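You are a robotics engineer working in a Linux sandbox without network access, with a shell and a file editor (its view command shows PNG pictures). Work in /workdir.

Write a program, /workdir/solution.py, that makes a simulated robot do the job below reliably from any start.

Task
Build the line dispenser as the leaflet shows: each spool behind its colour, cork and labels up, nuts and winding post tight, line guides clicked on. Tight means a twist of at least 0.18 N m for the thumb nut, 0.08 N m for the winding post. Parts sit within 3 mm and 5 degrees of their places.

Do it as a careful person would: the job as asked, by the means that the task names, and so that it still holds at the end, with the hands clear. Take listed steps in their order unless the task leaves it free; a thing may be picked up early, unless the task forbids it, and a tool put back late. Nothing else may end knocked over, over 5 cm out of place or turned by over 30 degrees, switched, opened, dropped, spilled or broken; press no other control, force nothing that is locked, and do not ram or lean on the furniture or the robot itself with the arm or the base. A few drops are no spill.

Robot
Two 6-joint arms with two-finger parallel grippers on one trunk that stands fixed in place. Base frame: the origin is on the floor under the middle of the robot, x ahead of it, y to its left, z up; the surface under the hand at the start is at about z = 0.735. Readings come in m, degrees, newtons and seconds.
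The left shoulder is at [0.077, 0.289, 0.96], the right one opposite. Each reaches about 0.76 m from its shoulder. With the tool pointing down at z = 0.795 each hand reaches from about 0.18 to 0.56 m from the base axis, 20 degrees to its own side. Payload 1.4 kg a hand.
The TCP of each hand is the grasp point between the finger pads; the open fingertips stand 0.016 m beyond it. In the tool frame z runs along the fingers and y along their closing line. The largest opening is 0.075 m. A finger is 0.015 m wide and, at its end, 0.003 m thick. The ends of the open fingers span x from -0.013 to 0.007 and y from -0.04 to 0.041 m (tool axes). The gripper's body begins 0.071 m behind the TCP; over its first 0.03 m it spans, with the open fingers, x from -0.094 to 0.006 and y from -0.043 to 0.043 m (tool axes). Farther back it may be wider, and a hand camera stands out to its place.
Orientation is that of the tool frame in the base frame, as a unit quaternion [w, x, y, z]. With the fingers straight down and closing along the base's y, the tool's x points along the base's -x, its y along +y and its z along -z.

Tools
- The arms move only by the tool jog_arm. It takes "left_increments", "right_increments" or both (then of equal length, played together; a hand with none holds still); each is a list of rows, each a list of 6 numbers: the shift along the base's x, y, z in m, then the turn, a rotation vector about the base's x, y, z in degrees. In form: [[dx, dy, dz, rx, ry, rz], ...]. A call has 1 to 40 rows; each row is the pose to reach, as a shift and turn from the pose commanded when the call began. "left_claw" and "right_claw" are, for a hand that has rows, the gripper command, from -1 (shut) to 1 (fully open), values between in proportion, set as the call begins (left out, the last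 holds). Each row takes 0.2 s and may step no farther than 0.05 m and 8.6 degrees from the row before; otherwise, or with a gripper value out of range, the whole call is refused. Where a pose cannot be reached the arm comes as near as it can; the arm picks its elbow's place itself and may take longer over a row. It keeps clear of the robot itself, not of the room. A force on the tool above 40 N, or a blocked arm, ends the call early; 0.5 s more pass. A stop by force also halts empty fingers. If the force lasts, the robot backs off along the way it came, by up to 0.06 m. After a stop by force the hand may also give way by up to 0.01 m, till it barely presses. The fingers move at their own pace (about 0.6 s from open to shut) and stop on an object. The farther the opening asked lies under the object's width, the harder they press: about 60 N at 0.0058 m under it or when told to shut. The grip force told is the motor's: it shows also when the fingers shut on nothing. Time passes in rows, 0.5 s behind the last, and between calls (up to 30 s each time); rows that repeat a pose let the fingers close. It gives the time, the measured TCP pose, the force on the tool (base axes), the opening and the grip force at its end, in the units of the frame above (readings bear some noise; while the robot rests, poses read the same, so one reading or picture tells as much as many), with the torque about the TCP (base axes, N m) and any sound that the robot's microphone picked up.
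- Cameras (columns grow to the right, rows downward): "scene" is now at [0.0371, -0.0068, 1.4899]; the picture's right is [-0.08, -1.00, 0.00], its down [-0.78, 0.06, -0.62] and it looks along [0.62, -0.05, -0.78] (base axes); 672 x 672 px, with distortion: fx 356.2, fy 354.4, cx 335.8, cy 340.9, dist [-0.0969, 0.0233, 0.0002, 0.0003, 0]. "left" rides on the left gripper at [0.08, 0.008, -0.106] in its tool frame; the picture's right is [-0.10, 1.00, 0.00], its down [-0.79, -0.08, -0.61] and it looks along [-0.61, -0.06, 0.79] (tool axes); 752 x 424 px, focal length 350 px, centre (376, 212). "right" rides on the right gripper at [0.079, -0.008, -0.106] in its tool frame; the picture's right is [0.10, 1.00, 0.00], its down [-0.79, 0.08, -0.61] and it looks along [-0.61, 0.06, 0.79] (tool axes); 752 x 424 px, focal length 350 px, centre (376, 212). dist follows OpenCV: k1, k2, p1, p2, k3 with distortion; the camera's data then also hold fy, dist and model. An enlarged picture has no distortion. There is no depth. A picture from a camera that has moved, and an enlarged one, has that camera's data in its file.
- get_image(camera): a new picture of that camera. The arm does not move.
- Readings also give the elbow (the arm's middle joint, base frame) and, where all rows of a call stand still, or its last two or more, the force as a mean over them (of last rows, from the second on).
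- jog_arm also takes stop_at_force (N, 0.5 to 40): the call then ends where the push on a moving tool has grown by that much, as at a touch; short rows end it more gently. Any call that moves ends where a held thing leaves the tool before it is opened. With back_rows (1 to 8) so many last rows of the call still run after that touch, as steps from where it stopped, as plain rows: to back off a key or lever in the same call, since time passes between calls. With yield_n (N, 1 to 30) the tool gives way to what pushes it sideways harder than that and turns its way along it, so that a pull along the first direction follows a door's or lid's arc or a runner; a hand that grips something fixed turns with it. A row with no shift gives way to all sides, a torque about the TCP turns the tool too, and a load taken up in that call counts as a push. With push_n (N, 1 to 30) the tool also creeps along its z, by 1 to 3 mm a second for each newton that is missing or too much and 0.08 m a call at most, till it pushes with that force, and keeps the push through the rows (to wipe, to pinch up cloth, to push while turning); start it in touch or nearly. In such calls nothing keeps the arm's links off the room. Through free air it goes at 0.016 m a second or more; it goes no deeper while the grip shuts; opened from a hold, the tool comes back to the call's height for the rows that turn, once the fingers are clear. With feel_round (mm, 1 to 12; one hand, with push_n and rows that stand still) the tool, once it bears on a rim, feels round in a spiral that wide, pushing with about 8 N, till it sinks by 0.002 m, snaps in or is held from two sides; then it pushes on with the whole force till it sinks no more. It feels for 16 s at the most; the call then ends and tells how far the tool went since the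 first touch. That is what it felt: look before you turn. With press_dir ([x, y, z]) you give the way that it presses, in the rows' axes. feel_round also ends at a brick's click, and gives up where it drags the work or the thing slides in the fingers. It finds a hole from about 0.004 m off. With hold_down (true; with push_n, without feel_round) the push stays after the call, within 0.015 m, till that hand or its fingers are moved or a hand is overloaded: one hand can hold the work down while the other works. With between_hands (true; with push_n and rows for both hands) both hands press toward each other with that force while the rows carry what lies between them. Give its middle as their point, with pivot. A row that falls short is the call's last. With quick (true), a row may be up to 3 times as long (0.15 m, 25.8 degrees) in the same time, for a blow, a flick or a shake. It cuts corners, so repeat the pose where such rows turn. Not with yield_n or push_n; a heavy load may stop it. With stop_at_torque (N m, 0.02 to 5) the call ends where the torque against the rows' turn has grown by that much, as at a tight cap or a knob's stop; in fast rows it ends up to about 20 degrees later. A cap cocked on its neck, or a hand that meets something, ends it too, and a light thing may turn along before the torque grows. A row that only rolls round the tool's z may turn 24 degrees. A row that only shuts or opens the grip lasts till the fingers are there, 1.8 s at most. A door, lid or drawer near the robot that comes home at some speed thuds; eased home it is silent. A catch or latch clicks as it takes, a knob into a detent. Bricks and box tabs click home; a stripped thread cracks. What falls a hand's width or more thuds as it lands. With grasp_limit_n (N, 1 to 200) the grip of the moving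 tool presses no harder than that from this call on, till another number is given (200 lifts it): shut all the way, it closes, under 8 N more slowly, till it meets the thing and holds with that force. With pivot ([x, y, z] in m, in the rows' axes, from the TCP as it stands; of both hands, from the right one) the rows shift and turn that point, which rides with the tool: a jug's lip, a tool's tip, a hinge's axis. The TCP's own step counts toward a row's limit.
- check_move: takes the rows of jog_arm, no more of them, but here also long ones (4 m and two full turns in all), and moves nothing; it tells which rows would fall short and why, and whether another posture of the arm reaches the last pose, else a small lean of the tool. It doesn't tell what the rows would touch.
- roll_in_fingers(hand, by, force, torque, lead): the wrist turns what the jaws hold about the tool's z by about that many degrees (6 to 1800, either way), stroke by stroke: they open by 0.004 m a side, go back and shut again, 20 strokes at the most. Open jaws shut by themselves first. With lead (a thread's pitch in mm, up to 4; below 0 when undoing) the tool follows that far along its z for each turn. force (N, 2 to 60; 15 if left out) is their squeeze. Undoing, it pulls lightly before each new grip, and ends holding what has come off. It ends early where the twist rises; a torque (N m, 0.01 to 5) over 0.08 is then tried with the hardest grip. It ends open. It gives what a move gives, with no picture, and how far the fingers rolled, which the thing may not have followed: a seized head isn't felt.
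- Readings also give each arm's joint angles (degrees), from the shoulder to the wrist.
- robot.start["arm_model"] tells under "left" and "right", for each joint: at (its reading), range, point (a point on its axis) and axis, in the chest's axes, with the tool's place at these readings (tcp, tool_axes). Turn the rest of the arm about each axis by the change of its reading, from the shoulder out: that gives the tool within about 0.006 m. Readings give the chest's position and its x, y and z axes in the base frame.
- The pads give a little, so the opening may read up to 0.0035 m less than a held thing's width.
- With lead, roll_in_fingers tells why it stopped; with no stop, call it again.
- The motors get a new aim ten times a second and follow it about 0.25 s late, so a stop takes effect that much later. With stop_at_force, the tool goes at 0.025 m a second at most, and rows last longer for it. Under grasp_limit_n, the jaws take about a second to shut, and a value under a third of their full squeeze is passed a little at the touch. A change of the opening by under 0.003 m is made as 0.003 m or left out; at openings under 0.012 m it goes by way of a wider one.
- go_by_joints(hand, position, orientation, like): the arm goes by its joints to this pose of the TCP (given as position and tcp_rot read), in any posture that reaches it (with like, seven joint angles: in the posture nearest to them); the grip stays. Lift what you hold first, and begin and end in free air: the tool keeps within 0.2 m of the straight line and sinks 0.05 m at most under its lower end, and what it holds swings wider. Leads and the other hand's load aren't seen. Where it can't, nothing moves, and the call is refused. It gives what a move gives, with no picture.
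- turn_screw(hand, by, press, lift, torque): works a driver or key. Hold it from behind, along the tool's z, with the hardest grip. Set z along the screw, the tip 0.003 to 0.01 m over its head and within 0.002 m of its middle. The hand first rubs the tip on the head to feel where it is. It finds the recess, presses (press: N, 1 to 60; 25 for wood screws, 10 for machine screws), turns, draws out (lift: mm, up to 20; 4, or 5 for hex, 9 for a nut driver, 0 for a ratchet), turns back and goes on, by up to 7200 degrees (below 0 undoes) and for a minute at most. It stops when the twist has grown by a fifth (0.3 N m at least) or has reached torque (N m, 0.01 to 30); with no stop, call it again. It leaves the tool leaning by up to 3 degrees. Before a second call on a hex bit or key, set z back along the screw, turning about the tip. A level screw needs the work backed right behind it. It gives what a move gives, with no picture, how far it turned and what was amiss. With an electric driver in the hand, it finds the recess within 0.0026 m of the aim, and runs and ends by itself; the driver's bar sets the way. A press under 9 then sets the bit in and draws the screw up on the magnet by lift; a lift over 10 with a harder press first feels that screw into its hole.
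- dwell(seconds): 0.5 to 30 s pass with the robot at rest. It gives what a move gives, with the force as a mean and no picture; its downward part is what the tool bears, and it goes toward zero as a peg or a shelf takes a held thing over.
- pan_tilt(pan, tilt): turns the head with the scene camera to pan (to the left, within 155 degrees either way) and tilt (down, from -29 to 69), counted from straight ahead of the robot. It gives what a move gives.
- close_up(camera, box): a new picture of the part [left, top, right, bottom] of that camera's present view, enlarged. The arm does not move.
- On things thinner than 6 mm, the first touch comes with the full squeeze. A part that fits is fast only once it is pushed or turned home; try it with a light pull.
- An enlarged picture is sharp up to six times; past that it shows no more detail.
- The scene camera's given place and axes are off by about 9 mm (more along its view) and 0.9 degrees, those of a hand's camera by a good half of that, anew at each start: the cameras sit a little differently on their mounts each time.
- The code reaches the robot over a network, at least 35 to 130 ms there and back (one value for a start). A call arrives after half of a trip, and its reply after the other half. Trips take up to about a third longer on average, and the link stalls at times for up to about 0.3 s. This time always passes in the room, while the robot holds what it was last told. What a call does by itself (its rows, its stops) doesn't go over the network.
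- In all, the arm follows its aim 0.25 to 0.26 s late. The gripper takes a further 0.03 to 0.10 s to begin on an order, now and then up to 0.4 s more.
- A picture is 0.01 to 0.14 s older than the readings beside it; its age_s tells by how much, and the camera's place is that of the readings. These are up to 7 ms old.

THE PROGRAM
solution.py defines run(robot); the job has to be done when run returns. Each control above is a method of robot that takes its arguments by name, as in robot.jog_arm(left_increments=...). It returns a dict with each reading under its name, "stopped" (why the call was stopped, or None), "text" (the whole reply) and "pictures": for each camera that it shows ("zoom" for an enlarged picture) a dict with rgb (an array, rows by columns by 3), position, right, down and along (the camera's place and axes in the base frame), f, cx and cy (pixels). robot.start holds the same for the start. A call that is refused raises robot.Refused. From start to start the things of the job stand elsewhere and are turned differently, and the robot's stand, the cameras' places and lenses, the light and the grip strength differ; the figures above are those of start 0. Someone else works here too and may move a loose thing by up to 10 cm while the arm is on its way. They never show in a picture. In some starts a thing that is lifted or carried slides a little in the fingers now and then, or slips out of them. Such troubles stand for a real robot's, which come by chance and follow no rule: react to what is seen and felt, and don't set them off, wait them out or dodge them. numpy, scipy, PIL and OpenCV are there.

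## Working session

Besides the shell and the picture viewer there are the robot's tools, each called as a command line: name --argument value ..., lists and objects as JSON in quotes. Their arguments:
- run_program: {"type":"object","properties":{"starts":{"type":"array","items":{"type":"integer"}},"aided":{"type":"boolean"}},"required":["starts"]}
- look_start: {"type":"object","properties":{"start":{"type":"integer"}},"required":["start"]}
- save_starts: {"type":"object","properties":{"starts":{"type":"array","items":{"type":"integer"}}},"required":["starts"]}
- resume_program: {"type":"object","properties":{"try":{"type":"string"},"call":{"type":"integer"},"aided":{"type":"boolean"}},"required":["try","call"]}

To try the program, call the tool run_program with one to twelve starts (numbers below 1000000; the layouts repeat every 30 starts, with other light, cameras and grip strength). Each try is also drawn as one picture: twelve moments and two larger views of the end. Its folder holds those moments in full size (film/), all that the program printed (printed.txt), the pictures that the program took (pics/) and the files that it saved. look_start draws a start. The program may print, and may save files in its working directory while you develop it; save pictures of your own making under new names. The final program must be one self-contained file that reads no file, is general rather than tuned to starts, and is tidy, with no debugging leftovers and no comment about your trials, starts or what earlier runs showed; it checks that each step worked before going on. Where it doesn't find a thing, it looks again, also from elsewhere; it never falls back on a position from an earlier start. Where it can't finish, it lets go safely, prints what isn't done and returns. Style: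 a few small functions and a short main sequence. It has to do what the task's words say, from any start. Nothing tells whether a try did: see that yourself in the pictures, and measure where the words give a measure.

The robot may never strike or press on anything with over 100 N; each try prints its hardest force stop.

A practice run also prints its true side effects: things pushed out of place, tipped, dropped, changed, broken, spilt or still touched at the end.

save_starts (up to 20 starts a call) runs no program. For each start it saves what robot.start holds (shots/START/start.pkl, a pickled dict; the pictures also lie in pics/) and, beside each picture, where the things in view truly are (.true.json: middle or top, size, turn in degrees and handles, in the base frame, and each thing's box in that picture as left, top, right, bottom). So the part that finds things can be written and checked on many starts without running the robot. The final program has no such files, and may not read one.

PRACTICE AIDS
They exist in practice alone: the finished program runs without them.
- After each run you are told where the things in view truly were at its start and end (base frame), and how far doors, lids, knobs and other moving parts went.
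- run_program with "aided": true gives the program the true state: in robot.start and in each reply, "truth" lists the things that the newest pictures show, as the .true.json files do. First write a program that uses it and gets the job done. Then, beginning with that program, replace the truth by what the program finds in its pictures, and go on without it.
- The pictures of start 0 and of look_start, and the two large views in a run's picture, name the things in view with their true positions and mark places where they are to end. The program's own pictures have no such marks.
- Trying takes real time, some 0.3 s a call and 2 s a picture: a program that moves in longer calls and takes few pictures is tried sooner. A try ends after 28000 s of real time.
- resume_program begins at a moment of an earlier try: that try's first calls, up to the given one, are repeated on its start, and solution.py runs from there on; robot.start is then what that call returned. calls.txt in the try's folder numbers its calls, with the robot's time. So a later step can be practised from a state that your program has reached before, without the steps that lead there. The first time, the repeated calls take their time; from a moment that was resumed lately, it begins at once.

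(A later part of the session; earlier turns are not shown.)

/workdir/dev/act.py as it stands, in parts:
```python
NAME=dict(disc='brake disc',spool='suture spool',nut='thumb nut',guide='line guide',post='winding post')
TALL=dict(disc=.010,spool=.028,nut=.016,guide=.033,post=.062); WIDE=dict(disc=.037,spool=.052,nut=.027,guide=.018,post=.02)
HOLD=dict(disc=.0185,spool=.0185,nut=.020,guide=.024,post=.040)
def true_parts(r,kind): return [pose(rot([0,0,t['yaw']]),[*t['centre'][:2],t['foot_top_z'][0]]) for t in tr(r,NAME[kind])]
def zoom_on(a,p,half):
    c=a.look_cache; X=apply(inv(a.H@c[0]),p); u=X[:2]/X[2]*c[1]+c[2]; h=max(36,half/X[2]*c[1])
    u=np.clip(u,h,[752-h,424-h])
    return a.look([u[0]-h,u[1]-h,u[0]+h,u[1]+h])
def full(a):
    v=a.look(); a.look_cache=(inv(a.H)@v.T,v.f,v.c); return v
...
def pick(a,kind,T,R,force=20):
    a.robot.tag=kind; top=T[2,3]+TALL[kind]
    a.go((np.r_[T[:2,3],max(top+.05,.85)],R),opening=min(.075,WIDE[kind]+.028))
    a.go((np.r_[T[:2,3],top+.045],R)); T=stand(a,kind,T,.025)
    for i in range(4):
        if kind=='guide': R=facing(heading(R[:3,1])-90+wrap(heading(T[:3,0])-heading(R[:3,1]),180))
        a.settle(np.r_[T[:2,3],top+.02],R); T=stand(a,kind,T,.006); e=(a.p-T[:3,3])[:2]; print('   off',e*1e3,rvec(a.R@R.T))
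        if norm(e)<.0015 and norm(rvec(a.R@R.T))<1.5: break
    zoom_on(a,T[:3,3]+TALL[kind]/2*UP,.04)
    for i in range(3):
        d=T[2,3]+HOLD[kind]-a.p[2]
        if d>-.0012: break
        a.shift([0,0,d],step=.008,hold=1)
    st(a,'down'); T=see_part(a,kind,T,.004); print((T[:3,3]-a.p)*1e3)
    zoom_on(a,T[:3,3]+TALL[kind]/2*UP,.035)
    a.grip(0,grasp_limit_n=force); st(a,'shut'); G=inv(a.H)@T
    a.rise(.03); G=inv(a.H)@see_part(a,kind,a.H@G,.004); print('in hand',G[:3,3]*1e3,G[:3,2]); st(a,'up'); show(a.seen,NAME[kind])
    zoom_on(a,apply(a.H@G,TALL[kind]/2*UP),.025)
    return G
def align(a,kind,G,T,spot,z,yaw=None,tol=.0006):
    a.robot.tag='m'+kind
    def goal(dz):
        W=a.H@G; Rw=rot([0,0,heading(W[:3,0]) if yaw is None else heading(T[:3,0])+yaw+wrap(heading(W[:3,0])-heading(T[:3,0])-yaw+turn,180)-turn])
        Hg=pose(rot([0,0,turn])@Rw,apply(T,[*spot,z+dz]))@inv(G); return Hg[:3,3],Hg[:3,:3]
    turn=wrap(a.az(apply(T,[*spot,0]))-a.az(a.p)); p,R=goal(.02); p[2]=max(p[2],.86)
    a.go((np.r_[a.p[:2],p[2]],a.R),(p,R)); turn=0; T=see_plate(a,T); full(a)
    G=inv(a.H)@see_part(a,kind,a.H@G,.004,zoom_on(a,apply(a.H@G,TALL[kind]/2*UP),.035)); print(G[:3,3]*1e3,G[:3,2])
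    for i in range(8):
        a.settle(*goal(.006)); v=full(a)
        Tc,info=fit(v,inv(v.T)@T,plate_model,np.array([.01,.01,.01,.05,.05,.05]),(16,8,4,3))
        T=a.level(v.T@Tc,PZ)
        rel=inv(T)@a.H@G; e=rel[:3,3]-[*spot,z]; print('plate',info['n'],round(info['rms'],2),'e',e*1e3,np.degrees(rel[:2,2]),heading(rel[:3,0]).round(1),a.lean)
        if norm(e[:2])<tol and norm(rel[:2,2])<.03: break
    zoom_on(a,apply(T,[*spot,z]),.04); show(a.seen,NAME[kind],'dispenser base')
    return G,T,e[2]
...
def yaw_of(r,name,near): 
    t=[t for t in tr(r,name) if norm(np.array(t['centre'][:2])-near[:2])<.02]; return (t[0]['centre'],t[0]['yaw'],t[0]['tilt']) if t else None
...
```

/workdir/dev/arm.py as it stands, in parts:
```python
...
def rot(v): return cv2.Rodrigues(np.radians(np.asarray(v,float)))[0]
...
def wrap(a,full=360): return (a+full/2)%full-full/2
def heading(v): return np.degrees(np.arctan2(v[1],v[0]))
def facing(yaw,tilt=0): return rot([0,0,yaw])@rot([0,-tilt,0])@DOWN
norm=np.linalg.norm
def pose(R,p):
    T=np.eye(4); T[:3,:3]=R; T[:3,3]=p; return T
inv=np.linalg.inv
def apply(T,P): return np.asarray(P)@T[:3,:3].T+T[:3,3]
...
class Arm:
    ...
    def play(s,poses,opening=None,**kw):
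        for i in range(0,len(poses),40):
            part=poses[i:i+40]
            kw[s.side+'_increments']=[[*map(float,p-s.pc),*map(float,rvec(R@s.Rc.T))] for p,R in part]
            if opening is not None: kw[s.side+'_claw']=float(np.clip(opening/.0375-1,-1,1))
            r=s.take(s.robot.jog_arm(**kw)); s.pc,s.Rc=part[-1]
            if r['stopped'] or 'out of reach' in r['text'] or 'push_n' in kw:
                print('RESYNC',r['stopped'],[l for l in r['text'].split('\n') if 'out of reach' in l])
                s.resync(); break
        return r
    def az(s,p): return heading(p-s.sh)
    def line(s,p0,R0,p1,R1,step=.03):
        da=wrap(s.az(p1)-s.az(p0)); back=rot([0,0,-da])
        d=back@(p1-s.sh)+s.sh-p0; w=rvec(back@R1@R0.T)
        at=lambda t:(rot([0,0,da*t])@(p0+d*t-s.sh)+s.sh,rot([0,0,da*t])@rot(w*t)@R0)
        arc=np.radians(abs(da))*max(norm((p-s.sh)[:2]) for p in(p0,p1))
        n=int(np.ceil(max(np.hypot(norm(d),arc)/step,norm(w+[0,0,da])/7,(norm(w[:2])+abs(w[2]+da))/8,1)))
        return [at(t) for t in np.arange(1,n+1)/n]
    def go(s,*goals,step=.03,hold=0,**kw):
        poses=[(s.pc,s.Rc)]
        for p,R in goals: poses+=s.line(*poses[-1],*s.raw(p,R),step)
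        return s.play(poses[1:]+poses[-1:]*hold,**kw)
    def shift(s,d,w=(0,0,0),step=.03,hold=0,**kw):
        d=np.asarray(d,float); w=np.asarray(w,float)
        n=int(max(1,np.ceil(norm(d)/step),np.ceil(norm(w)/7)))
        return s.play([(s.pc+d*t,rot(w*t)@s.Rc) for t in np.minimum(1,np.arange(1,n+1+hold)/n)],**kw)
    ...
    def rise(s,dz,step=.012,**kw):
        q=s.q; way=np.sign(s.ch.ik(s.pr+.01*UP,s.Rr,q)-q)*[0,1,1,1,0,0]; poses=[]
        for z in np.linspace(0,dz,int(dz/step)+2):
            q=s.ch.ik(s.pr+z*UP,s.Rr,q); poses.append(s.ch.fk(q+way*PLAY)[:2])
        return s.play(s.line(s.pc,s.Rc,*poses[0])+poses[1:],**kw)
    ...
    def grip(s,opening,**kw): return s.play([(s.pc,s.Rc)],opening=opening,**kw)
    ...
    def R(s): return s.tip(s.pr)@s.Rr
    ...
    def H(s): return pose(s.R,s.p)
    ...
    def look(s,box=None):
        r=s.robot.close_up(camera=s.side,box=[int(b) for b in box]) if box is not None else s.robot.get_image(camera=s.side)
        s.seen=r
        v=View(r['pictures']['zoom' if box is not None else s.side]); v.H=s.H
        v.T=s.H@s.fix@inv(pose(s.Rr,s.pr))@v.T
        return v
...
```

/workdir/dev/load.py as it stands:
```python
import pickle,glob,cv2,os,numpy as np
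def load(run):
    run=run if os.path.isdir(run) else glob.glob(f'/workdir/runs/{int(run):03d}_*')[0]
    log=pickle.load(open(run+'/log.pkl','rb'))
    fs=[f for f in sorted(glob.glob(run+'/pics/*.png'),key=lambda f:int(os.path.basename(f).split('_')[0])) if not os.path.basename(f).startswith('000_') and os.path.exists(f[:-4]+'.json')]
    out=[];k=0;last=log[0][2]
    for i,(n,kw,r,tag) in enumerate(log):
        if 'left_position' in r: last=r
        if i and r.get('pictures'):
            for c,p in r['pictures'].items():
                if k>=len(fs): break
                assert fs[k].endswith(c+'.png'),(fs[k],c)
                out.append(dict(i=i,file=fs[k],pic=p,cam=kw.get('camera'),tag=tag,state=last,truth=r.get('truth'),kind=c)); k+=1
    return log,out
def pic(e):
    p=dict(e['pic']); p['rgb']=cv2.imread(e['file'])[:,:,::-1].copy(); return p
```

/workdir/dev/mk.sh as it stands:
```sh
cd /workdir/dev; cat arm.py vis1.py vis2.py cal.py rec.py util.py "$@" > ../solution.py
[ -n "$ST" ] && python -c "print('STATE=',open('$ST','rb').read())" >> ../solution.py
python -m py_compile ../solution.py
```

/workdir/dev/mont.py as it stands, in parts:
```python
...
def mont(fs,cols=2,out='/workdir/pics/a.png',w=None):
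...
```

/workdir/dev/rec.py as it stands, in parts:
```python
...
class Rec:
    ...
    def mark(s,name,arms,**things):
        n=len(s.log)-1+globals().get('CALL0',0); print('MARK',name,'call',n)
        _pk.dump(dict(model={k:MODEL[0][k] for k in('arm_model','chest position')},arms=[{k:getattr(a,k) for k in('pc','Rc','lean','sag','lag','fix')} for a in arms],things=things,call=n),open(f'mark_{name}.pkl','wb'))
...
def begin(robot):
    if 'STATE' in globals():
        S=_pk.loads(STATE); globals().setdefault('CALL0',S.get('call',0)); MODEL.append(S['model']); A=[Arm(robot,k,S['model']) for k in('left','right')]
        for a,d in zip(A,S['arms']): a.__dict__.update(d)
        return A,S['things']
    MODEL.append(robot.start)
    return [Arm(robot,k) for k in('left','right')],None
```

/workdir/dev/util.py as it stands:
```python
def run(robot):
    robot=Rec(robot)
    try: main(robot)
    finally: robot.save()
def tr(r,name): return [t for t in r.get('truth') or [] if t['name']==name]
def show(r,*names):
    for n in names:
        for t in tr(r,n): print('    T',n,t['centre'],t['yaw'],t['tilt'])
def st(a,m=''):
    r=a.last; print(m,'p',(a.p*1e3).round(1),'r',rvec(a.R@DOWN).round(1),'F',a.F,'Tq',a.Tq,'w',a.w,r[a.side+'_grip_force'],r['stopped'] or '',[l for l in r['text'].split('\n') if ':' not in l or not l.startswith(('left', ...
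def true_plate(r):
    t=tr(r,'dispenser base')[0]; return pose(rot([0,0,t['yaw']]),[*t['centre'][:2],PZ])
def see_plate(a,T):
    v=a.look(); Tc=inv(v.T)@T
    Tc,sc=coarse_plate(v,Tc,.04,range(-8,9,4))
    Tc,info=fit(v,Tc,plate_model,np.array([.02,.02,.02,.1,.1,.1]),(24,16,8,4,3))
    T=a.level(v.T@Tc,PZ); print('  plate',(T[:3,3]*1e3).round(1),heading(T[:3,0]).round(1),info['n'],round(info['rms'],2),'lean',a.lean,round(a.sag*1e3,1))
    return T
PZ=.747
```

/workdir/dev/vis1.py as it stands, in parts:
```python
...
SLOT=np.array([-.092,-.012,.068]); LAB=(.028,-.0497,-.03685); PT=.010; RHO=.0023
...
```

```bash
cd /workdir/dev; python - <<'E'
s=open('arm.py').read()
s=s.replace("s.pc,s.Rc=part[-1]\n","s.pc,s.Rc=part[-1]; r['cmd']=(s.side,s.pc,s.Rc); s.robot.log[-1][2]['cmd']=r['cmd']\n")
open('arm.py','w').write(s)
s=open('act.py').read()
s=s.replace("HOLD=dict(disc=.0185,spool=.0185,nut=.020,guide=.024,post=.040)","HOLD=dict(disc=.0185,spool=.0175,nut=.021,guide=.026,post=.040)")
s=s.replace("""    def goal(dz):
        W=a.H@G; Rw=rot([0,0,heading(W[:3,0]) if yaw is None else heading(T[:3,0])+yaw+wrap(heading(W[:3,0])-heading(T[:3,0])-yaw+turn,180)-turn])
        Hg=pose(rot([0,0,turn])@Rw,apply(T,[*spot,z+dz]))@inv(G)""","""    def goal(dz):
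        now=heading((a.H@G)[:3,0])+turn
        if yaw is not None: now+=wrap(heading(T[:3,0])-now,180)
        Hg=pose(rot([0,0,now]),apply(T,[*spot,z+dz]))@inv(G)""")
s=s.replace("if kind=='guide': R=facing(heading(R[:3,1])-90+wrap(heading(T[:3,0])-heading(R[:3,1]),180))","if kind=='guide': R=facing(heading(R[:3,1])-90+wrap(heading(T[:3,0])-heading(R[:3,1]),180))")
s=s.replace("if norm(e)<.0015 and","if norm(e)<.002 and").replace("tol=.0006","tol=.0008")
open('act.py','w').write(s)
E
cat > e14.py <<'E'
def main(robot):
    (L,R),W=begin(robot); T=W['T']; a=R; G=W['G']
    for i in range(7):
        a.play([(a.pc,rot(a.Rc[:,2]*1.5)@a.Rc)]*3); a.look(); print(i,a.q[5].round(1),a.Tq,a.F,yaw_of(a.seen,'thumb nut',a.p))
        if a.Tq[2]>.4: break
    a.play([(a.pr,a.Rr)]*2); a.grip(.06); a.rise(.05); full(a); zoom_on(a,apply(T,[SLOT[1],.028,.04]),.04)
    p=np.array([.3,-.3,.9]); a.go((p,facing(0)))
    r=robot.get_image(camera='scene'); kind='guide'
    robot.mark('free',(L,R),T=T)
    Tp=min(true_parts(r,kind),key=lambda T:norm(T[:2,3]-[.41,-.27])); Rg=facing(a.az(Tp[:3,3]),0)
    G=pick(a,kind,Tp,Rg,50)
    G,T,h=align(a,kind,G,T,[SLOT[1]+.00025,-.0241],.0084,yaw=0)
    robot.mark('guide',(L,R),T=T,G=G,h=h)
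    for d in(h+.003,.005,.005,.008,.008,.008,.008,.008):
        a.shift([0,0,-d],step=.004,hold=1); st(a,'in'); z=apply(inv(T),(a.H@G)[:3,3])*1e3; a.look(); print(z,yaw_of(a.seen,NAME[kind],a.p))
        if 'click' in a.last['text']: break
    full(a); zoom_on(a,(a.H@G)[:3,3],.03)
    a.play(a.line(a.pc,a.Rc,a.pr,a.Rr)); a.grip(.035); a.rise(.03); full(a); show(a.seen,NAME[kind]); zoom_on(a,apply(T,[SLOT[1],-.024,.01]),.03); a.rise(.05)
    a.go((p,facing(0))); r=robot.get_image(camera='scene'); kind='post'
    robot.mark('free2',(L,R),T=T)
    Tp=true_parts(r,kind)[0]; Rg=facing(a.az(Tp[:3,3]),0)
    G=pick(a,kind,Tp,Rg,30)
    robot.mark('post',(L,R),T=T,G=G)
E
ST=../runs/016_start9/mark_tight.pkl sh mk.sh act.py e14.py
```

```text
(no output)
```

resume_program --try "016_start9" --call 360 --aided true

```text
start 9: the program crashed; ended at 613 s after 83 calls; force stops 0; side effects: none; picture: runs/017_start9/film.png
truly, at the start (base frame, m): dispenser base middle [0.497, 0.045, 0.769], turned -88.0 degrees; brake disc middle [0.627, -0.074, 0.74], turned -98.0 degrees; suture spool middle [0.54, 0.329, 0.749], turned -106.0 degrees; brake disc middle [0.547, 0.414, 0.74], turned 177.0 degrees; suture spool middle [0.583, 0.241, 0.749], turned -64.0 degrees; brake disc middle [0.665, 0.056, 0.74], turned -173.0 degrees; suture spool middle [0.41, 0.252, 0.749], turned -52.0 degrees; thumb nut middle [0.496, -0.213, 0.747], turned 3.0 degrees; line guide middle [0.406, -0.217, 0.755], turned -79.0 degrees; thumb nut middle [0.499, -0.283, 0.747], turned 3.0 degrees; line guide middle [0.408, -0.269, 0.755], turned -99.0 degrees; thumb nut middle [0.502, -0.353, 0.747], turned 3.0 degrees; line guide middle [0.411, -0.321, 0.755], turned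 -82.0 degrees; winding post middle [0.418, -0.372, 0.77], turned 3.0 degrees; fittings tray middle [0.449, -0.29, 0.74], turned -87.0 degrees
truly, at the end (base frame, m): dispenser base middle [0.307, -0.035, 0.769], turned -63.0 degrees; brake disc middle [0.627, -0.074, 0.74], turned -98.0 degrees; suture spool middle [0.54, 0.329, 0.749], turned -106.0 degrees; brake disc middle [0.327, -0.012, 0.752], turned 118.0 degrees; suture spool middle [0.583, 0.241, 0.749], turned -64.0 degrees; brake disc middle [0.665, 0.056, 0.74], turned -173.0 degrees; suture spool middle [0.327, -0.012, 0.771], turned -93.0 degrees; thumb nut middle [0.493, -0.216, 0.747], turned 4.0 degrees; line guide middle [0.403, -0.222, 0.755], turned -78.0 degrees; thumb nut middle [0.327, -0.012, 0.793], turned 29.0 degrees; line guide middle [0.261, -0.05, 0.754], turned -60.0 degrees; thumb nut middle [0.503, -0.355, 0.747], turned 4.0 degrees; line guide middle [0.411, -0.325, 0.755], turned -81.0 degrees; winding post middle [0.419, -0.376, 0.77], turned 4.0 degrees; fittings tray middle [0.448, -0.294, 0.74], turned -86.0 degrees
8 0.55 6.34] [0.14 0.07] 1.3 [-2.25  1.01  0.  ]
plate 203 0.16 e [1.45 0.51 7.27] [ 0.05 -0.12] 1.3 [-2.27  1.06  0.  ]
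plate 200 0.16 e [0.33 0.46 5.13] [ 0.07 -0.16] 1.0 [-2.27  1.02  0.  ]
    T line guide [0.403, -0.222, 0.755] -78.0 0
    T line guide [0.282, -0.036, 0.777] -61.0 3
    T line guide [0.411, -0.325, 0.755] -81.0 0
    T dispenser base [0.307, -0.035, 0.769] -63.0 0
MARK guide call 417
in p [280.5 -32.1 780.7] r [-0.3  2.7 28.7] F [-0.4 -0.8  5.6] Tq [ 0.09 -0.11  0.04] w 0.0173 50.7  ['stops so far: 1']
[-11.   -24.27  11.45] ([0.282, -0.037, 0.776], -61.0, 3)
in p [279.7 -32.2 779.5] r [-0.4  2.9 28.7] F [-0.9 -0.8  8. ] Tq [ 0.2  -0.27  0.02] w 0.0173 50.8  ['stops so far: 1']
[-11.25 -25.13  10.26] ([0.281, -0.037, 0.775], -61.0, 4)
in p [279.  -32.6 778.5] r [-0.5  3.1 28.8] F [-1.6 -1.6  9.6] Tq [ 0.21 -0.37 -0.06] w 0.0173 51.1  ['stops so far: 1']
[-11.17 -25.99   9.27] ([0.28, -0.038, 0.774], -61.0, 4)
in p [278.  -33.3 777. ] r [-0.6  3.3 28.8] F [-3.4 -3.3 12.9] Tq [ 0.31 -0.53 -0.02] w 0.0175 51.3  ['stops so far: 1']
[-10.97 -27.29   7.79] ([0.279, -0.038, 0.773], -61.0, 4)
in p [277.8 -33.3 776.3] r [-0.6  3.4 28.8] F [-3.6 -3.5 19.1] Tq [ 0.31 -0.52 -0.07] w 0.0175 50.4  ['stops so far: 1']
[-11.03 -27.42   7.09] ([0.279, -0.038, 0.773], -61.0, 4)
in p [277.8 -33.3 775.8] r [-0.7  3.4 28.8] F [-4.1 -5.2 21.9] Tq [ 0.51 -0.88 -0.08] w 0.0175 50.8  ['stops so far: 1']
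[-10.98 -27.43   6.59] ([0.279, -0.038, 0.773], -61.0, 4)
in p [277.7 -33.4 775.4] r [-0.9  3.9 28.8] F [-5.2 -6.4 26.5] Tq [ 0.66 -1.12 -0.09] w 0.0175 50.8  ['stops so far: 1']
[-10.91 -27.76   6.23] ([0.279, -0.038, 0.773], -61.0, 4)
in p [277.1 -34.  773.8] r [-1.3  4.2 28.6] F [-4.3 -6.5 30.5] Tq [ 0.72 -1.29 -0.06] w 0.0175 51.3  ['stops so far: 1']
[-10.55 -28.72   4.66] ([0.279, -0.039, 0.773], -61.0, 5)
    T line guide [0.403, -0.222, 0.755] -78.0 0
    T line guide [0.261, -0.05, 0.754] -60.0 90
    T line guide [0.411, -0.325, 0.755] -81.0 0
MARK free2 call 443
Traceback (most recent call last):
  File "solution.py", line 357, in run
    try: main(robot)
         ~~~~^^^^^^^
  File "solution.py", line 482, in main
    Tp=true_parts(r,kind)[0]; Rg=facing(a.az(Tp[:3,3]),0)
       ~~~~~~~~~~~~~~~~~~^^^
IndexError: list index out of range
```

```bash
cd /workdir/runs/017_start9; head -50 printed.txt | cut -c1-190
```

```text
0 42.3 [-0.03 -0.03  0.01] [-1.7 -1.1 -0.4] ([0.327, -0.012, 0.793], 33.0, 0)
1 42.5 [0.04 0.01 0.16] [-1.4 -0.8 -0.4] ([0.327, -0.012, 0.793], 33.0, 0)
2 43.0 [ 0.14 -0.01  0.23] [ 0.2 -0.4  0.3] ([0.327, -0.012, 0.793], 33.0, 0)
3 43.9 [ 0.16 -0.08  0.29] [2.7 1.6 1.3] ([0.327, -0.012, 0.793], 32.0, 0)
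4 45.2 [ 0.17 -0.02  0.32] [2.8 1.6 2. ] ([0.327, -0.012, 0.793], 31.0, 0)
5 46.5 [ 0.16 -0.07  0.32] [3.3 1.5 2.1] ([0.327, -0.012, 0.793], 30.0, 0)
6 48.6 [0.   0.08 0.31] [3.9 2.1 2. ] ([0.327, -0.012, 0.793], 29.0, 0)
MARK free call 381
   guide score 0.89 96 0.11 [ 412.3 -270.5  739. ] lean [-1.37  0.39  0.  ] 8.8
   guide score 0.8 95 0.2 [ 407.8 -272.8  739. ] lean [-1.74  1.71  0.  ] 3.4
   off [7.72 1.56] [0.32 1.33 1.97]
   guide score 0.87 94 0.23 [ 407.7 -272.8  739. ] lean [-1.6   1.78  0.  ] 3.5
   off [-0.51 -0.93] [0.26 0.29 1.67]
   guide score 0.88 96 0.24 [ 407.7 -272.7  739. ] lean [-1.55  1.92  0.  ] 3.0
   off [-0.12  0.07] [0.19 0.42 1.32]
down p [ 408.4 -272.7  764.9] r [ 0.2  0.3 -6.1] F [ 0.1 -0.1  2.3] Tq [0.04 0.04 0.  ] w 0.0461 0.1  ['stops so far: 1']
   guide score 0.87 93 0.31 [ -0.12  -0.05 -25.14]
shut p [ 408.6 -272.5  764.8] r [ 0.3  0.3 -6.4] F [-1.4 -1.3  2.9] Tq [0.07 0.02 0.04] w 0.0173 51.4  ['stops so far: 1']
   guide score 0.69 86 0.41 in hand [ 0.3   0.15 25.06] [ 0.03 -0.02 -1.  ]
up p [ 410.9 -272.6  791.7] r [ 0.3  0.1 -5.2] F [-0.4 -0.2 -2. ] Tq [ 0.01 -0.05 -0.09] w 0.0173 50.5  ['stops so far: 1']
    T line guide [0.403, -0.222, 0.755] -78.0 0
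    T line guide [0.409, -0.274, 0.782] -95.0 0
    T line guide [0.411, -0.325, 0.755] -81.0 0
  plate [303.1 -32.6 747. ] -63.7 216 0.11 lean [-2.19  0.96  0.  ] -2.0
   guide score 0.62 76 0.46 [ 3.    0.84 22.42] [ 0.05  0.01 -1.  ]
plate 202 0.19 e [2.47 0.7  6.48] [-0.03 -0.01] 0.8 [-2.27  1.02  0.  ]
plate 202 0.16 e [ 2.54 -0.72  5.45] [0.01 0.07] 1.2 [-2.27  0.99  0.  ]
plate 201 0.15 e [ 1.1  -0.97  6.39] [-0.02 -0.02] 1.2 [-2.26  1.02  0.  ]
plate 202 0.19 e [0.13 0.96 5.87] [ 0.24 -0.06] 0.9 [-2.29  0.92  0.  ]
plate 204 0.17 e [1.58 0.55 6.34] [0.14 0.07] 1.3 [-2.25  1.01  0.  ]
plate 203 0.16 e [1.45 0.51 7.27] [ 0.05 -0.12] 1.3 [-2.27  1.06  0.  ]
plate 200 0.16 e [0.33 0.46 5.13] [ 0.07 -0.16] 1.0 [-2.27  1.02  0.  ]
    T line guide [0.403, -0.222, 0.755] -78.0 0
    T line guide [0.282, -0.036, 0.777] -61.0 3
    T line guide [0.411, -0.325, 0.755] -81.0 0
    T dispenser base [0.307, -0.035, 0.769] -63.0 0
MARK guide call 417
in p [280.5 -32.1 780.7] r [-0.3  2.7 28.7] F [-0.4 -0.8  5.6] Tq [ 0.09 -0.11  0.04] w 0.0173 50.7  ['stops so far: 1']
[-11.   -24.27  11.45] ([0.282, -0.037, 0.776], -61.0, 3)
in p [279.7 -32.2 779.5] r [-0.4  2.9 28.7] F [-0.9 -0.8  8. ] Tq [ 0.2  -0.27  0.02] w 0.0173 50.8  ['stops so far: 1']
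[-11.25 -25.13  10.26] ([0.281, -0.037, 0.775], -61.0, 4)
in p [279.  -32.6 778.5] r [-0.5  3.1 28.8] F [-1.6 -1.6  9.6] Tq [ 0.21 -0.37 -0.06] w 0.0173 51.1  ['stops so far: 1']
[-11.17 -25.99   9.27] ([0.28, -0.038, 0.774], -61.0, 4)
in p [278.  -33.3 777. ] r [-0.6  3.3 28.8] F [-3.4 -3.3 12.9] Tq [ 0.31 -0.53 -0.02] w 0.0175 51.3  ['stops so far: 1']
[-10.97 -27.29   7.79] ([0.279, -0.038, 0.773], -61.0, 4)
in p [277.8 -33.3 776.3] r [-0.6  3.4 28.8] F [-3.6 -3.5 19.1] Tq [ 0.31 -0.52 -0.07] w 0.0175 50.4  ['stops so far: 1']
[-11.03 -27.42   7.09] ([0.279, -0.038, 0.773], -61.0, 4)
in p [277.8 -33.3 775.8] r [-0.7  3.4 28.8] F [-4.1 -5.2 21.9] Tq [ 0.51 -0.88 -0.08] w 0.0175 50.8  ['stops so far: 1']
[-10.98 -27.43   6.59] ([0.279, -0.038, 0.773], -61.0, 4)
in p [277.7 -33.4 775.4] r [-0.9  3.9 28.8] F [-5.2 -6.4 26.5] Tq [ 0.66 -1.12 -0.09] w 0.0175 50.8  ['stops so far: 1']
```

```bash
cd /workdir/dev; cat > v.py <<'E'
from load import *; from mont import mont
log,P=load(17)
Z=[i for i,e in enumerate(P) if e['kind']=='zoom']; print(Z,[P[i]['tag'] for i in Z],[P[i]['pic']['f'] for i in Z])
g=lambda i:((cv2.imread(P[i]['file'])[:,140:612]/255.)**.6*255).astype(np.uint8)
mont([g(i) for i in Z],4)
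E
python v.py; ls ../runs/017_start9/film
```

```text
00_262s.png
01_277s.png
02_315s.png
03_337s.png
04_378s.png
05_398s.png
06_445s.png
07_473s.png
08_525s.png
09_553s.png
10_613s.png
11_613s.pngTraceback (most recent call last):
  File "/workdir/dev/v.py", line 2, in <module>
    log,P=load(17)
          ~~~~^^^^
  File "/workdir/dev/load.py", line 12, in load
    assert fs[k].endswith(c+'.png'),(fs[k],c)
           ~~~~~~~~~~~~~~^^^^^^^^^^
AssertionError: ('/workdir/runs/017_start9/pics/428_right.png', 'zoom')
```

View /workdir/pics/a.png

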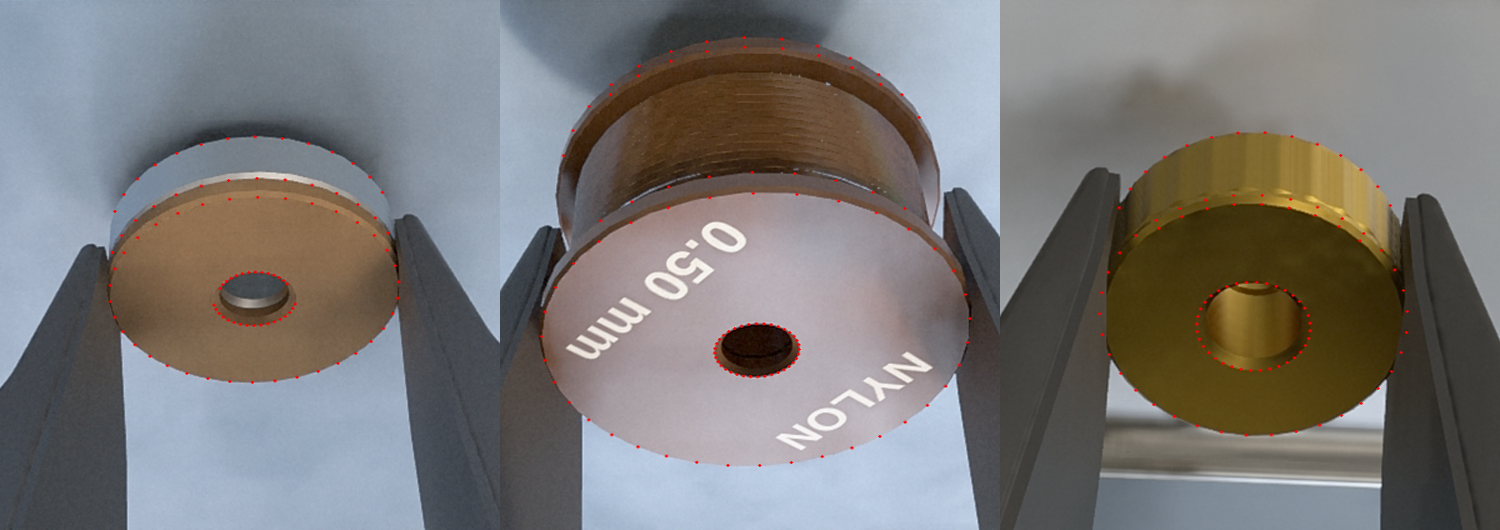

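```bash
cd /workdir/dev; ls ../runs/017_start9/pics | grep png | tr '\n' ' ' | cut -c1-300; python - <<'E'
s=open('load.py').read()
s=s.replace("    out=[];k=0;","    fs=fs[-sum(len(r.get('pictures') or {}) for n,kw,r,t in log[1:]):]\n    out=[];k=0;")
open('load.py','w').write(s)
E
rm -f ../pics/a.png; python v.py
```

```text
410_right.png 412_right.png 414_right.png 416_right.png 418_right.png 420_right.png 422_right.png 424_right.png 428_right.png 429_zoom.png 431_scene.png 434_right.png 436_right.png 438_right.png 440_right.png 441_zoom.png 443_right.png 444_zoom.png 447_right.png 448_zoom.png 450_right.png 451_right.
[8, 14, 16, 18, 21, 29, 39, 41] ['', 'guide', 'guide', 'guide', 'mguide', 'mguide', 'mguide', 'mguide'] [963.0, 847.5, 837.9, 1167.7, 837.9, 801.6, 1044.4, 1225.7]
```

View /workdir/pics/a.png

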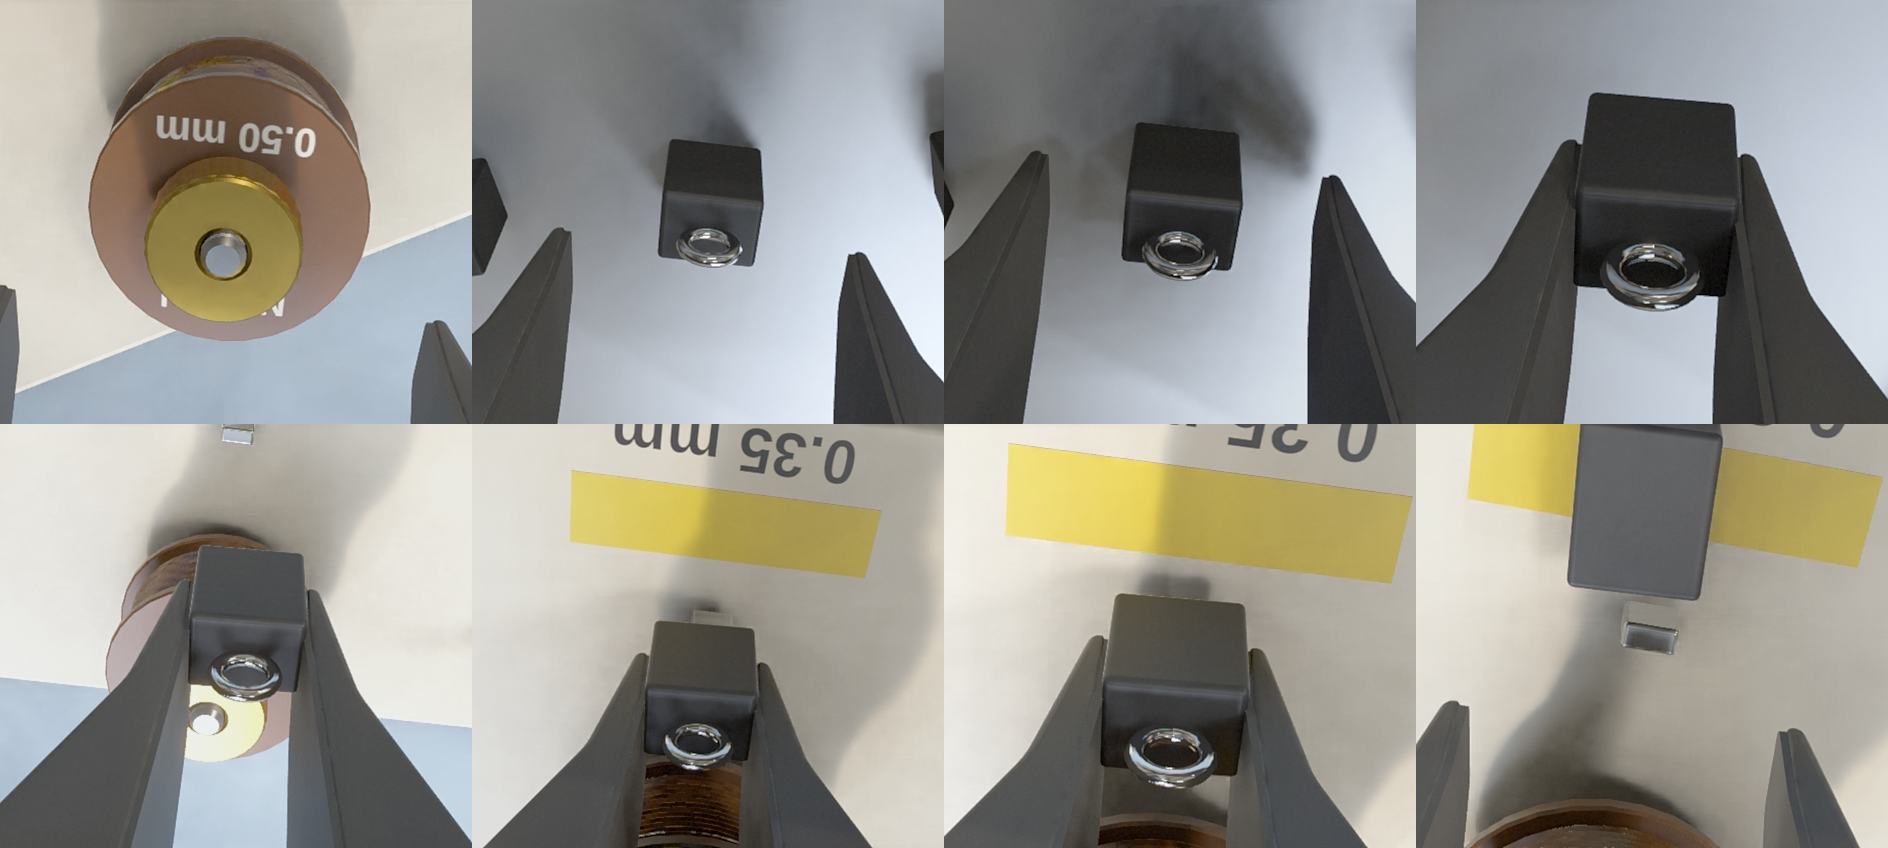

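```bash
cd /workdir/dev; ls; wc -l arm.py vis1.py vis2.py cal.py util.py act.py rec.py; cat arm.py
```

```text
act.py
arm.py
ba1.py
ba2.py
base0.py
base1.py
c1.py
cal.py
e1.py
e10.py
e11.py
e12.py
e13.py
e14.py
e2.py
e3.py
e4.py
e5.py
e6.py
e7.py
e8.py
e9.py
f1.py
f2.py
f3.py
fm.py
g1.py
jd.pkl
kin.py
load.py
mk.sh
mont.py
plate.pkl
rec.py
rings.py
t1.py
t2.py
t3.py
t4.py
t5.py
t6.py
t7.py
t8.py
t9.py
util.py
v.py
vis1.py
vis2.py
zz.pkl
  132 arm.py
  104 vis1.py
   49 vis2.py
   35 cal.py
   19 util.py
   88 act.py
   34 rec.py
  461 total
import numpy as np, cv2
from scipy.spatial.transform import Rotation as Rot
np.set_printoptions(precision=2, suppress=True, linewidth=170)
DOWN=np.diag([-1.,1,-1]); UP=np.array([0,0,1.]); TABLE=.735
def rot(v): return cv2.Rodrigues(np.radians(np.asarray(v,float)))[0]
def rvec(R): return Rot.from_matrix(R).as_rotvec(degrees=True)
def quat(q): return Rot.from_quat([q[1],q[2],q[3],q[0]]).as_matrix()
def wrap(a,full=360): return (a+full/2)%full-full/2
def heading(v): return np.degrees(np.arctan2(v[1],v[0]))
def facing(yaw,tilt=0): return rot([0,0,yaw])@rot([0,-tilt,0])@DOWN
norm=np.linalg.norm
def pose(R,p):
    T=np.eye(4); T[:3,:3]=R; T[:3,3]=p; return T
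inv=np.linalg.inv
def apply(T,P): return np.asarray(P)@T[:3,:3].T+T[:3,3]
class Chain:
    def __init__(s, start, side):
        m = start['arm_model'][side]
        use = [0, 1, 3, 4, 5, 6]
        s.at = np.array(m['at'])[use]
        s.lo, s.hi = np.array(m['range'])[use].T
        s.pt = np.array(m['point'])[use] + start['chest position']
        s.ax = np.array(m['axis'])[use]
        s.ax /= np.linalg.norm(s.ax, axis=1)[:, None]
        s.p0 = np.array(m['tcp']) + start['chest position']
        s.R0 = Rot.from_matrix(np.array(m['tool_axes']).T).as_matrix()
    def fk(s, q):
        R, t = np.eye(3), np.zeros(3)
        pts, axs = [], []
        for a, c, d in zip(s.ax, s.pt, q - s.at):
            pts.append(R @ c + t); axs.append(R @ a)
            Rj = cv2.Rodrigues(a * np.radians(d))[0]
            t = R @ (c - Rj @ c) + t
            R = R @ Rj
        p = R @ s.p0 + t
        axs, pts = np.array(axs), np.array(pts)
        J = np.vstack([np.cross(axs, p - pts).T, axs.T])
        return p, R @ s.R0, J, pts, axs
    def ik(s, p, R, q):
        q = q.copy()
        for _ in range(40):
            pp, RR, J = s.fk(q)[:3]
            e = np.r_[p - pp, np.radians(rvec(R @ RR.T))]
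            if np.abs(e).max() < 1e-6: break
            dq = np.degrees(np.linalg.solve(J.T @ J + 1e-6 * np.eye(6), J.T @ e))
            q += dq / max(1, np.abs(dq).max() / 15)
        return q
PLAY=np.array([0.33,1.35,0.8,0.6,0.68,0.55]); BACK=np.array([1.5,4.5,3.5,2.8,2.2,2.2])
class Arm:
    def __init__(s,robot,side,model=None):
        s.robot=robot; s.side=side; s.ch=Chain(model or robot.start,side); s.sg=1 if side=='left' else -1
        s.sh=s.ch.pt[0]*[1,1,0]
        s.lean=np.zeros(3); s.sag=0.; s.lag=PLAY.copy(); s.fix=np.eye(4); s.take(robot.start); s.resync()
    def resync(s): s.pc,s.Rc=s.pr.copy(),s.Rr.copy()
    def take(s,r):
        s.last=r
        s.pr=np.array(r[s.side+'_position']); s.Rr=quat(r[s.side+'_tcp_rot'])
        s.q=s.ch.ik(s.pr,s.Rr,np.delete(r[s.side+'_joint angles'],2))
        s.F=np.array(r[s.side+'_wrist_force']); s.Tq=np.array(r[s.side+'_wrist_torque']); s.w=r[s.side+'_width']
        return r
    def play(s,poses,opening=None,**kw):
        for i in range(0,len(poses),40):
            part=poses[i:i+40]
            kw[s.side+'_increments']=[[*map(float,p-s.pc),*map(float,rvec(R@s.Rc.T))] for p,R in part]
            if opening is not None: kw[s.side+'_claw']=float(np.clip(opening/.0375-1,-1,1))
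            r=s.take(s.robot.jog_arm(**kw)); s.pc,s.Rc=part[-1]; r['cmd']=(s.side,s.pc,s.Rc); s.robot.log[-1][2]['cmd']=r['cmd']
            if r['stopped'] or 'out of reach' in r['text'] or 'push_n' in kw:
                print('RESYNC',r['stopped'],[l for l in r['text'].split('\n') if 'out of reach' in l])
                s.resync(); break
        return r
    def az(s,p): return heading(p-s.sh)
    def line(s,p0,R0,p1,R1,step=.03):
        da=wrap(s.az(p1)-s.az(p0)); back=rot([0,0,-da])
        d=back@(p1-s.sh)+s.sh-p0; w=rvec(back@R1@R0.T)
        at=lambda t:(rot([0,0,da*t])@(p0+d*t-s.sh)+s.sh,rot([0,0,da*t])@rot(w*t)@R0)
        arc=np.radians(abs(da))*max(norm((p-s.sh)[:2]) for p in(p0,p1))
        n=int(np.ceil(max(np.hypot(norm(d),arc)/step,norm(w+[0,0,da])/7,(norm(w[:2])+abs(w[2]+da))/8,1)))
        return [at(t) for t in np.arange(1,n+1)/n]
    def go(s,*goals,step=.03,hold=0,**kw):
        poses=[(s.pc,s.Rc)]
        for p,R in goals: poses+=s.line(*poses[-1],*s.raw(p,R),step)
        return s.play(poses[1:]+poses[-1:]*hold,**kw)
    def shift(s,d,w=(0,0,0),step=.03,hold=0,**kw):
        d=np.asarray(d,float); w=np.asarray(w,float)
        n=int(max(1,np.ceil(norm(d)/step),np.ceil(norm(w)/7)))
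        return s.play([(s.pc+d*t,rot(w*t)@s.Rc) for t in np.minimum(1,np.arange(1,n+1+hold)/n)],**kw)
    def settle(s,p,R,**kw):
        p,R=s.raw(p,R)
        q=s.ch.ik(p,R,s.q); way=np.sign(s.ch.ik(p-.01*UP,R,q)-q); way[[0,4,5]]=1
        aim=q+way*s.lag
        poses=[s.ch.fk(aim-way*BACK*t)[:2] for t in(1,1,.72,.5,.34,.22,.12,.05,0,0)]
        lead=s.line(s.pc,s.Rc,*poses[0],.025)[:-1]
        r=s.play(lead+poses,**kw)
        if not r['stopped']: s.lag+=.5*(np.clip(way*(aim-s.q),0,2.5*PLAY)-s.lag)
        return r
    def rise(s,dz,step=.012,**kw):
        q=s.q; way=np.sign(s.ch.ik(s.pr+.01*UP,s.Rr,q)-q)*[0,1,1,1,0,0]; poses=[]
        for z in np.linspace(0,dz,int(dz/step)+2):
            q=s.ch.ik(s.pr+z*UP,s.Rr,q); poses.append(s.ch.fk(q+way*PLAY)[:2])
        return s.play(s.line(s.pc,s.Rc,*poses[0])+poses[1:],**kw)
    def reaches(s,p,R,m=3):
        p,R=s.raw(p,R); az=s.az(p)
        q=s.ch.ik(p,R,np.array([-az,40,80,50,90,0.]))
        return norm(s.ch.fk(q)[0]-p)<1e-3 and np.all(q>s.ch.lo+m) and np.all(q<s.ch.hi-m) and q[2]>25
    def least_tilt(s,p,yaw=None):
        for t in range(0,56,2):
            R=facing(s.az(p) if yaw is None else yaw,t)
            if s.reaches(p,R) and s.reaches(p+.04*UP,R): return R
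    def grip(s,opening,**kw): return s.play([(s.pc,s.Rc)],opening=opening,**kw)
    def tip(s,p): return rot(rot([0,0,s.az(p)])@s.lean)
    def raw(s,p,R):
        Rr=s.tip(p).T@R
        return p-s.sag*UP-(R-Rr)[:,0]*.044,Rr
    @property
    def p(s): return s.pr+s.sag*UP+(s.R-s.Rr)[:,0]*.044
    @property
    def R(s): return s.tip(s.pr)@s.Rr
    @property
    def H(s): return pose(s.R,s.p)
    def level(s,T,z):
        held=inv(s.H)@T
        s.lean=s.lean+rot([0,0,-s.az(s.p)])@np.degrees(np.cross(T[:3,2],UP))
        s.sag+=z-(s.H@held)[2,3]
        return s.H@held
    def look(s,box=None):
        r=s.robot.close_up(camera=s.side,box=[int(b) for b in box]) if box is not None else s.robot.get_image(camera=s.side)
        s.seen=r
        v=View(r['pictures']['zoom' if box is not None else s.side]); v.H=s.H
        v.T=s.H@s.fix@inv(pose(s.Rr,s.pr))@v.T
        return v
    def park(s,**kw):
        p=np.array([.2,.54*s.sg,.95]); return s.go((p,facing(s.az(p))),**kw)
```

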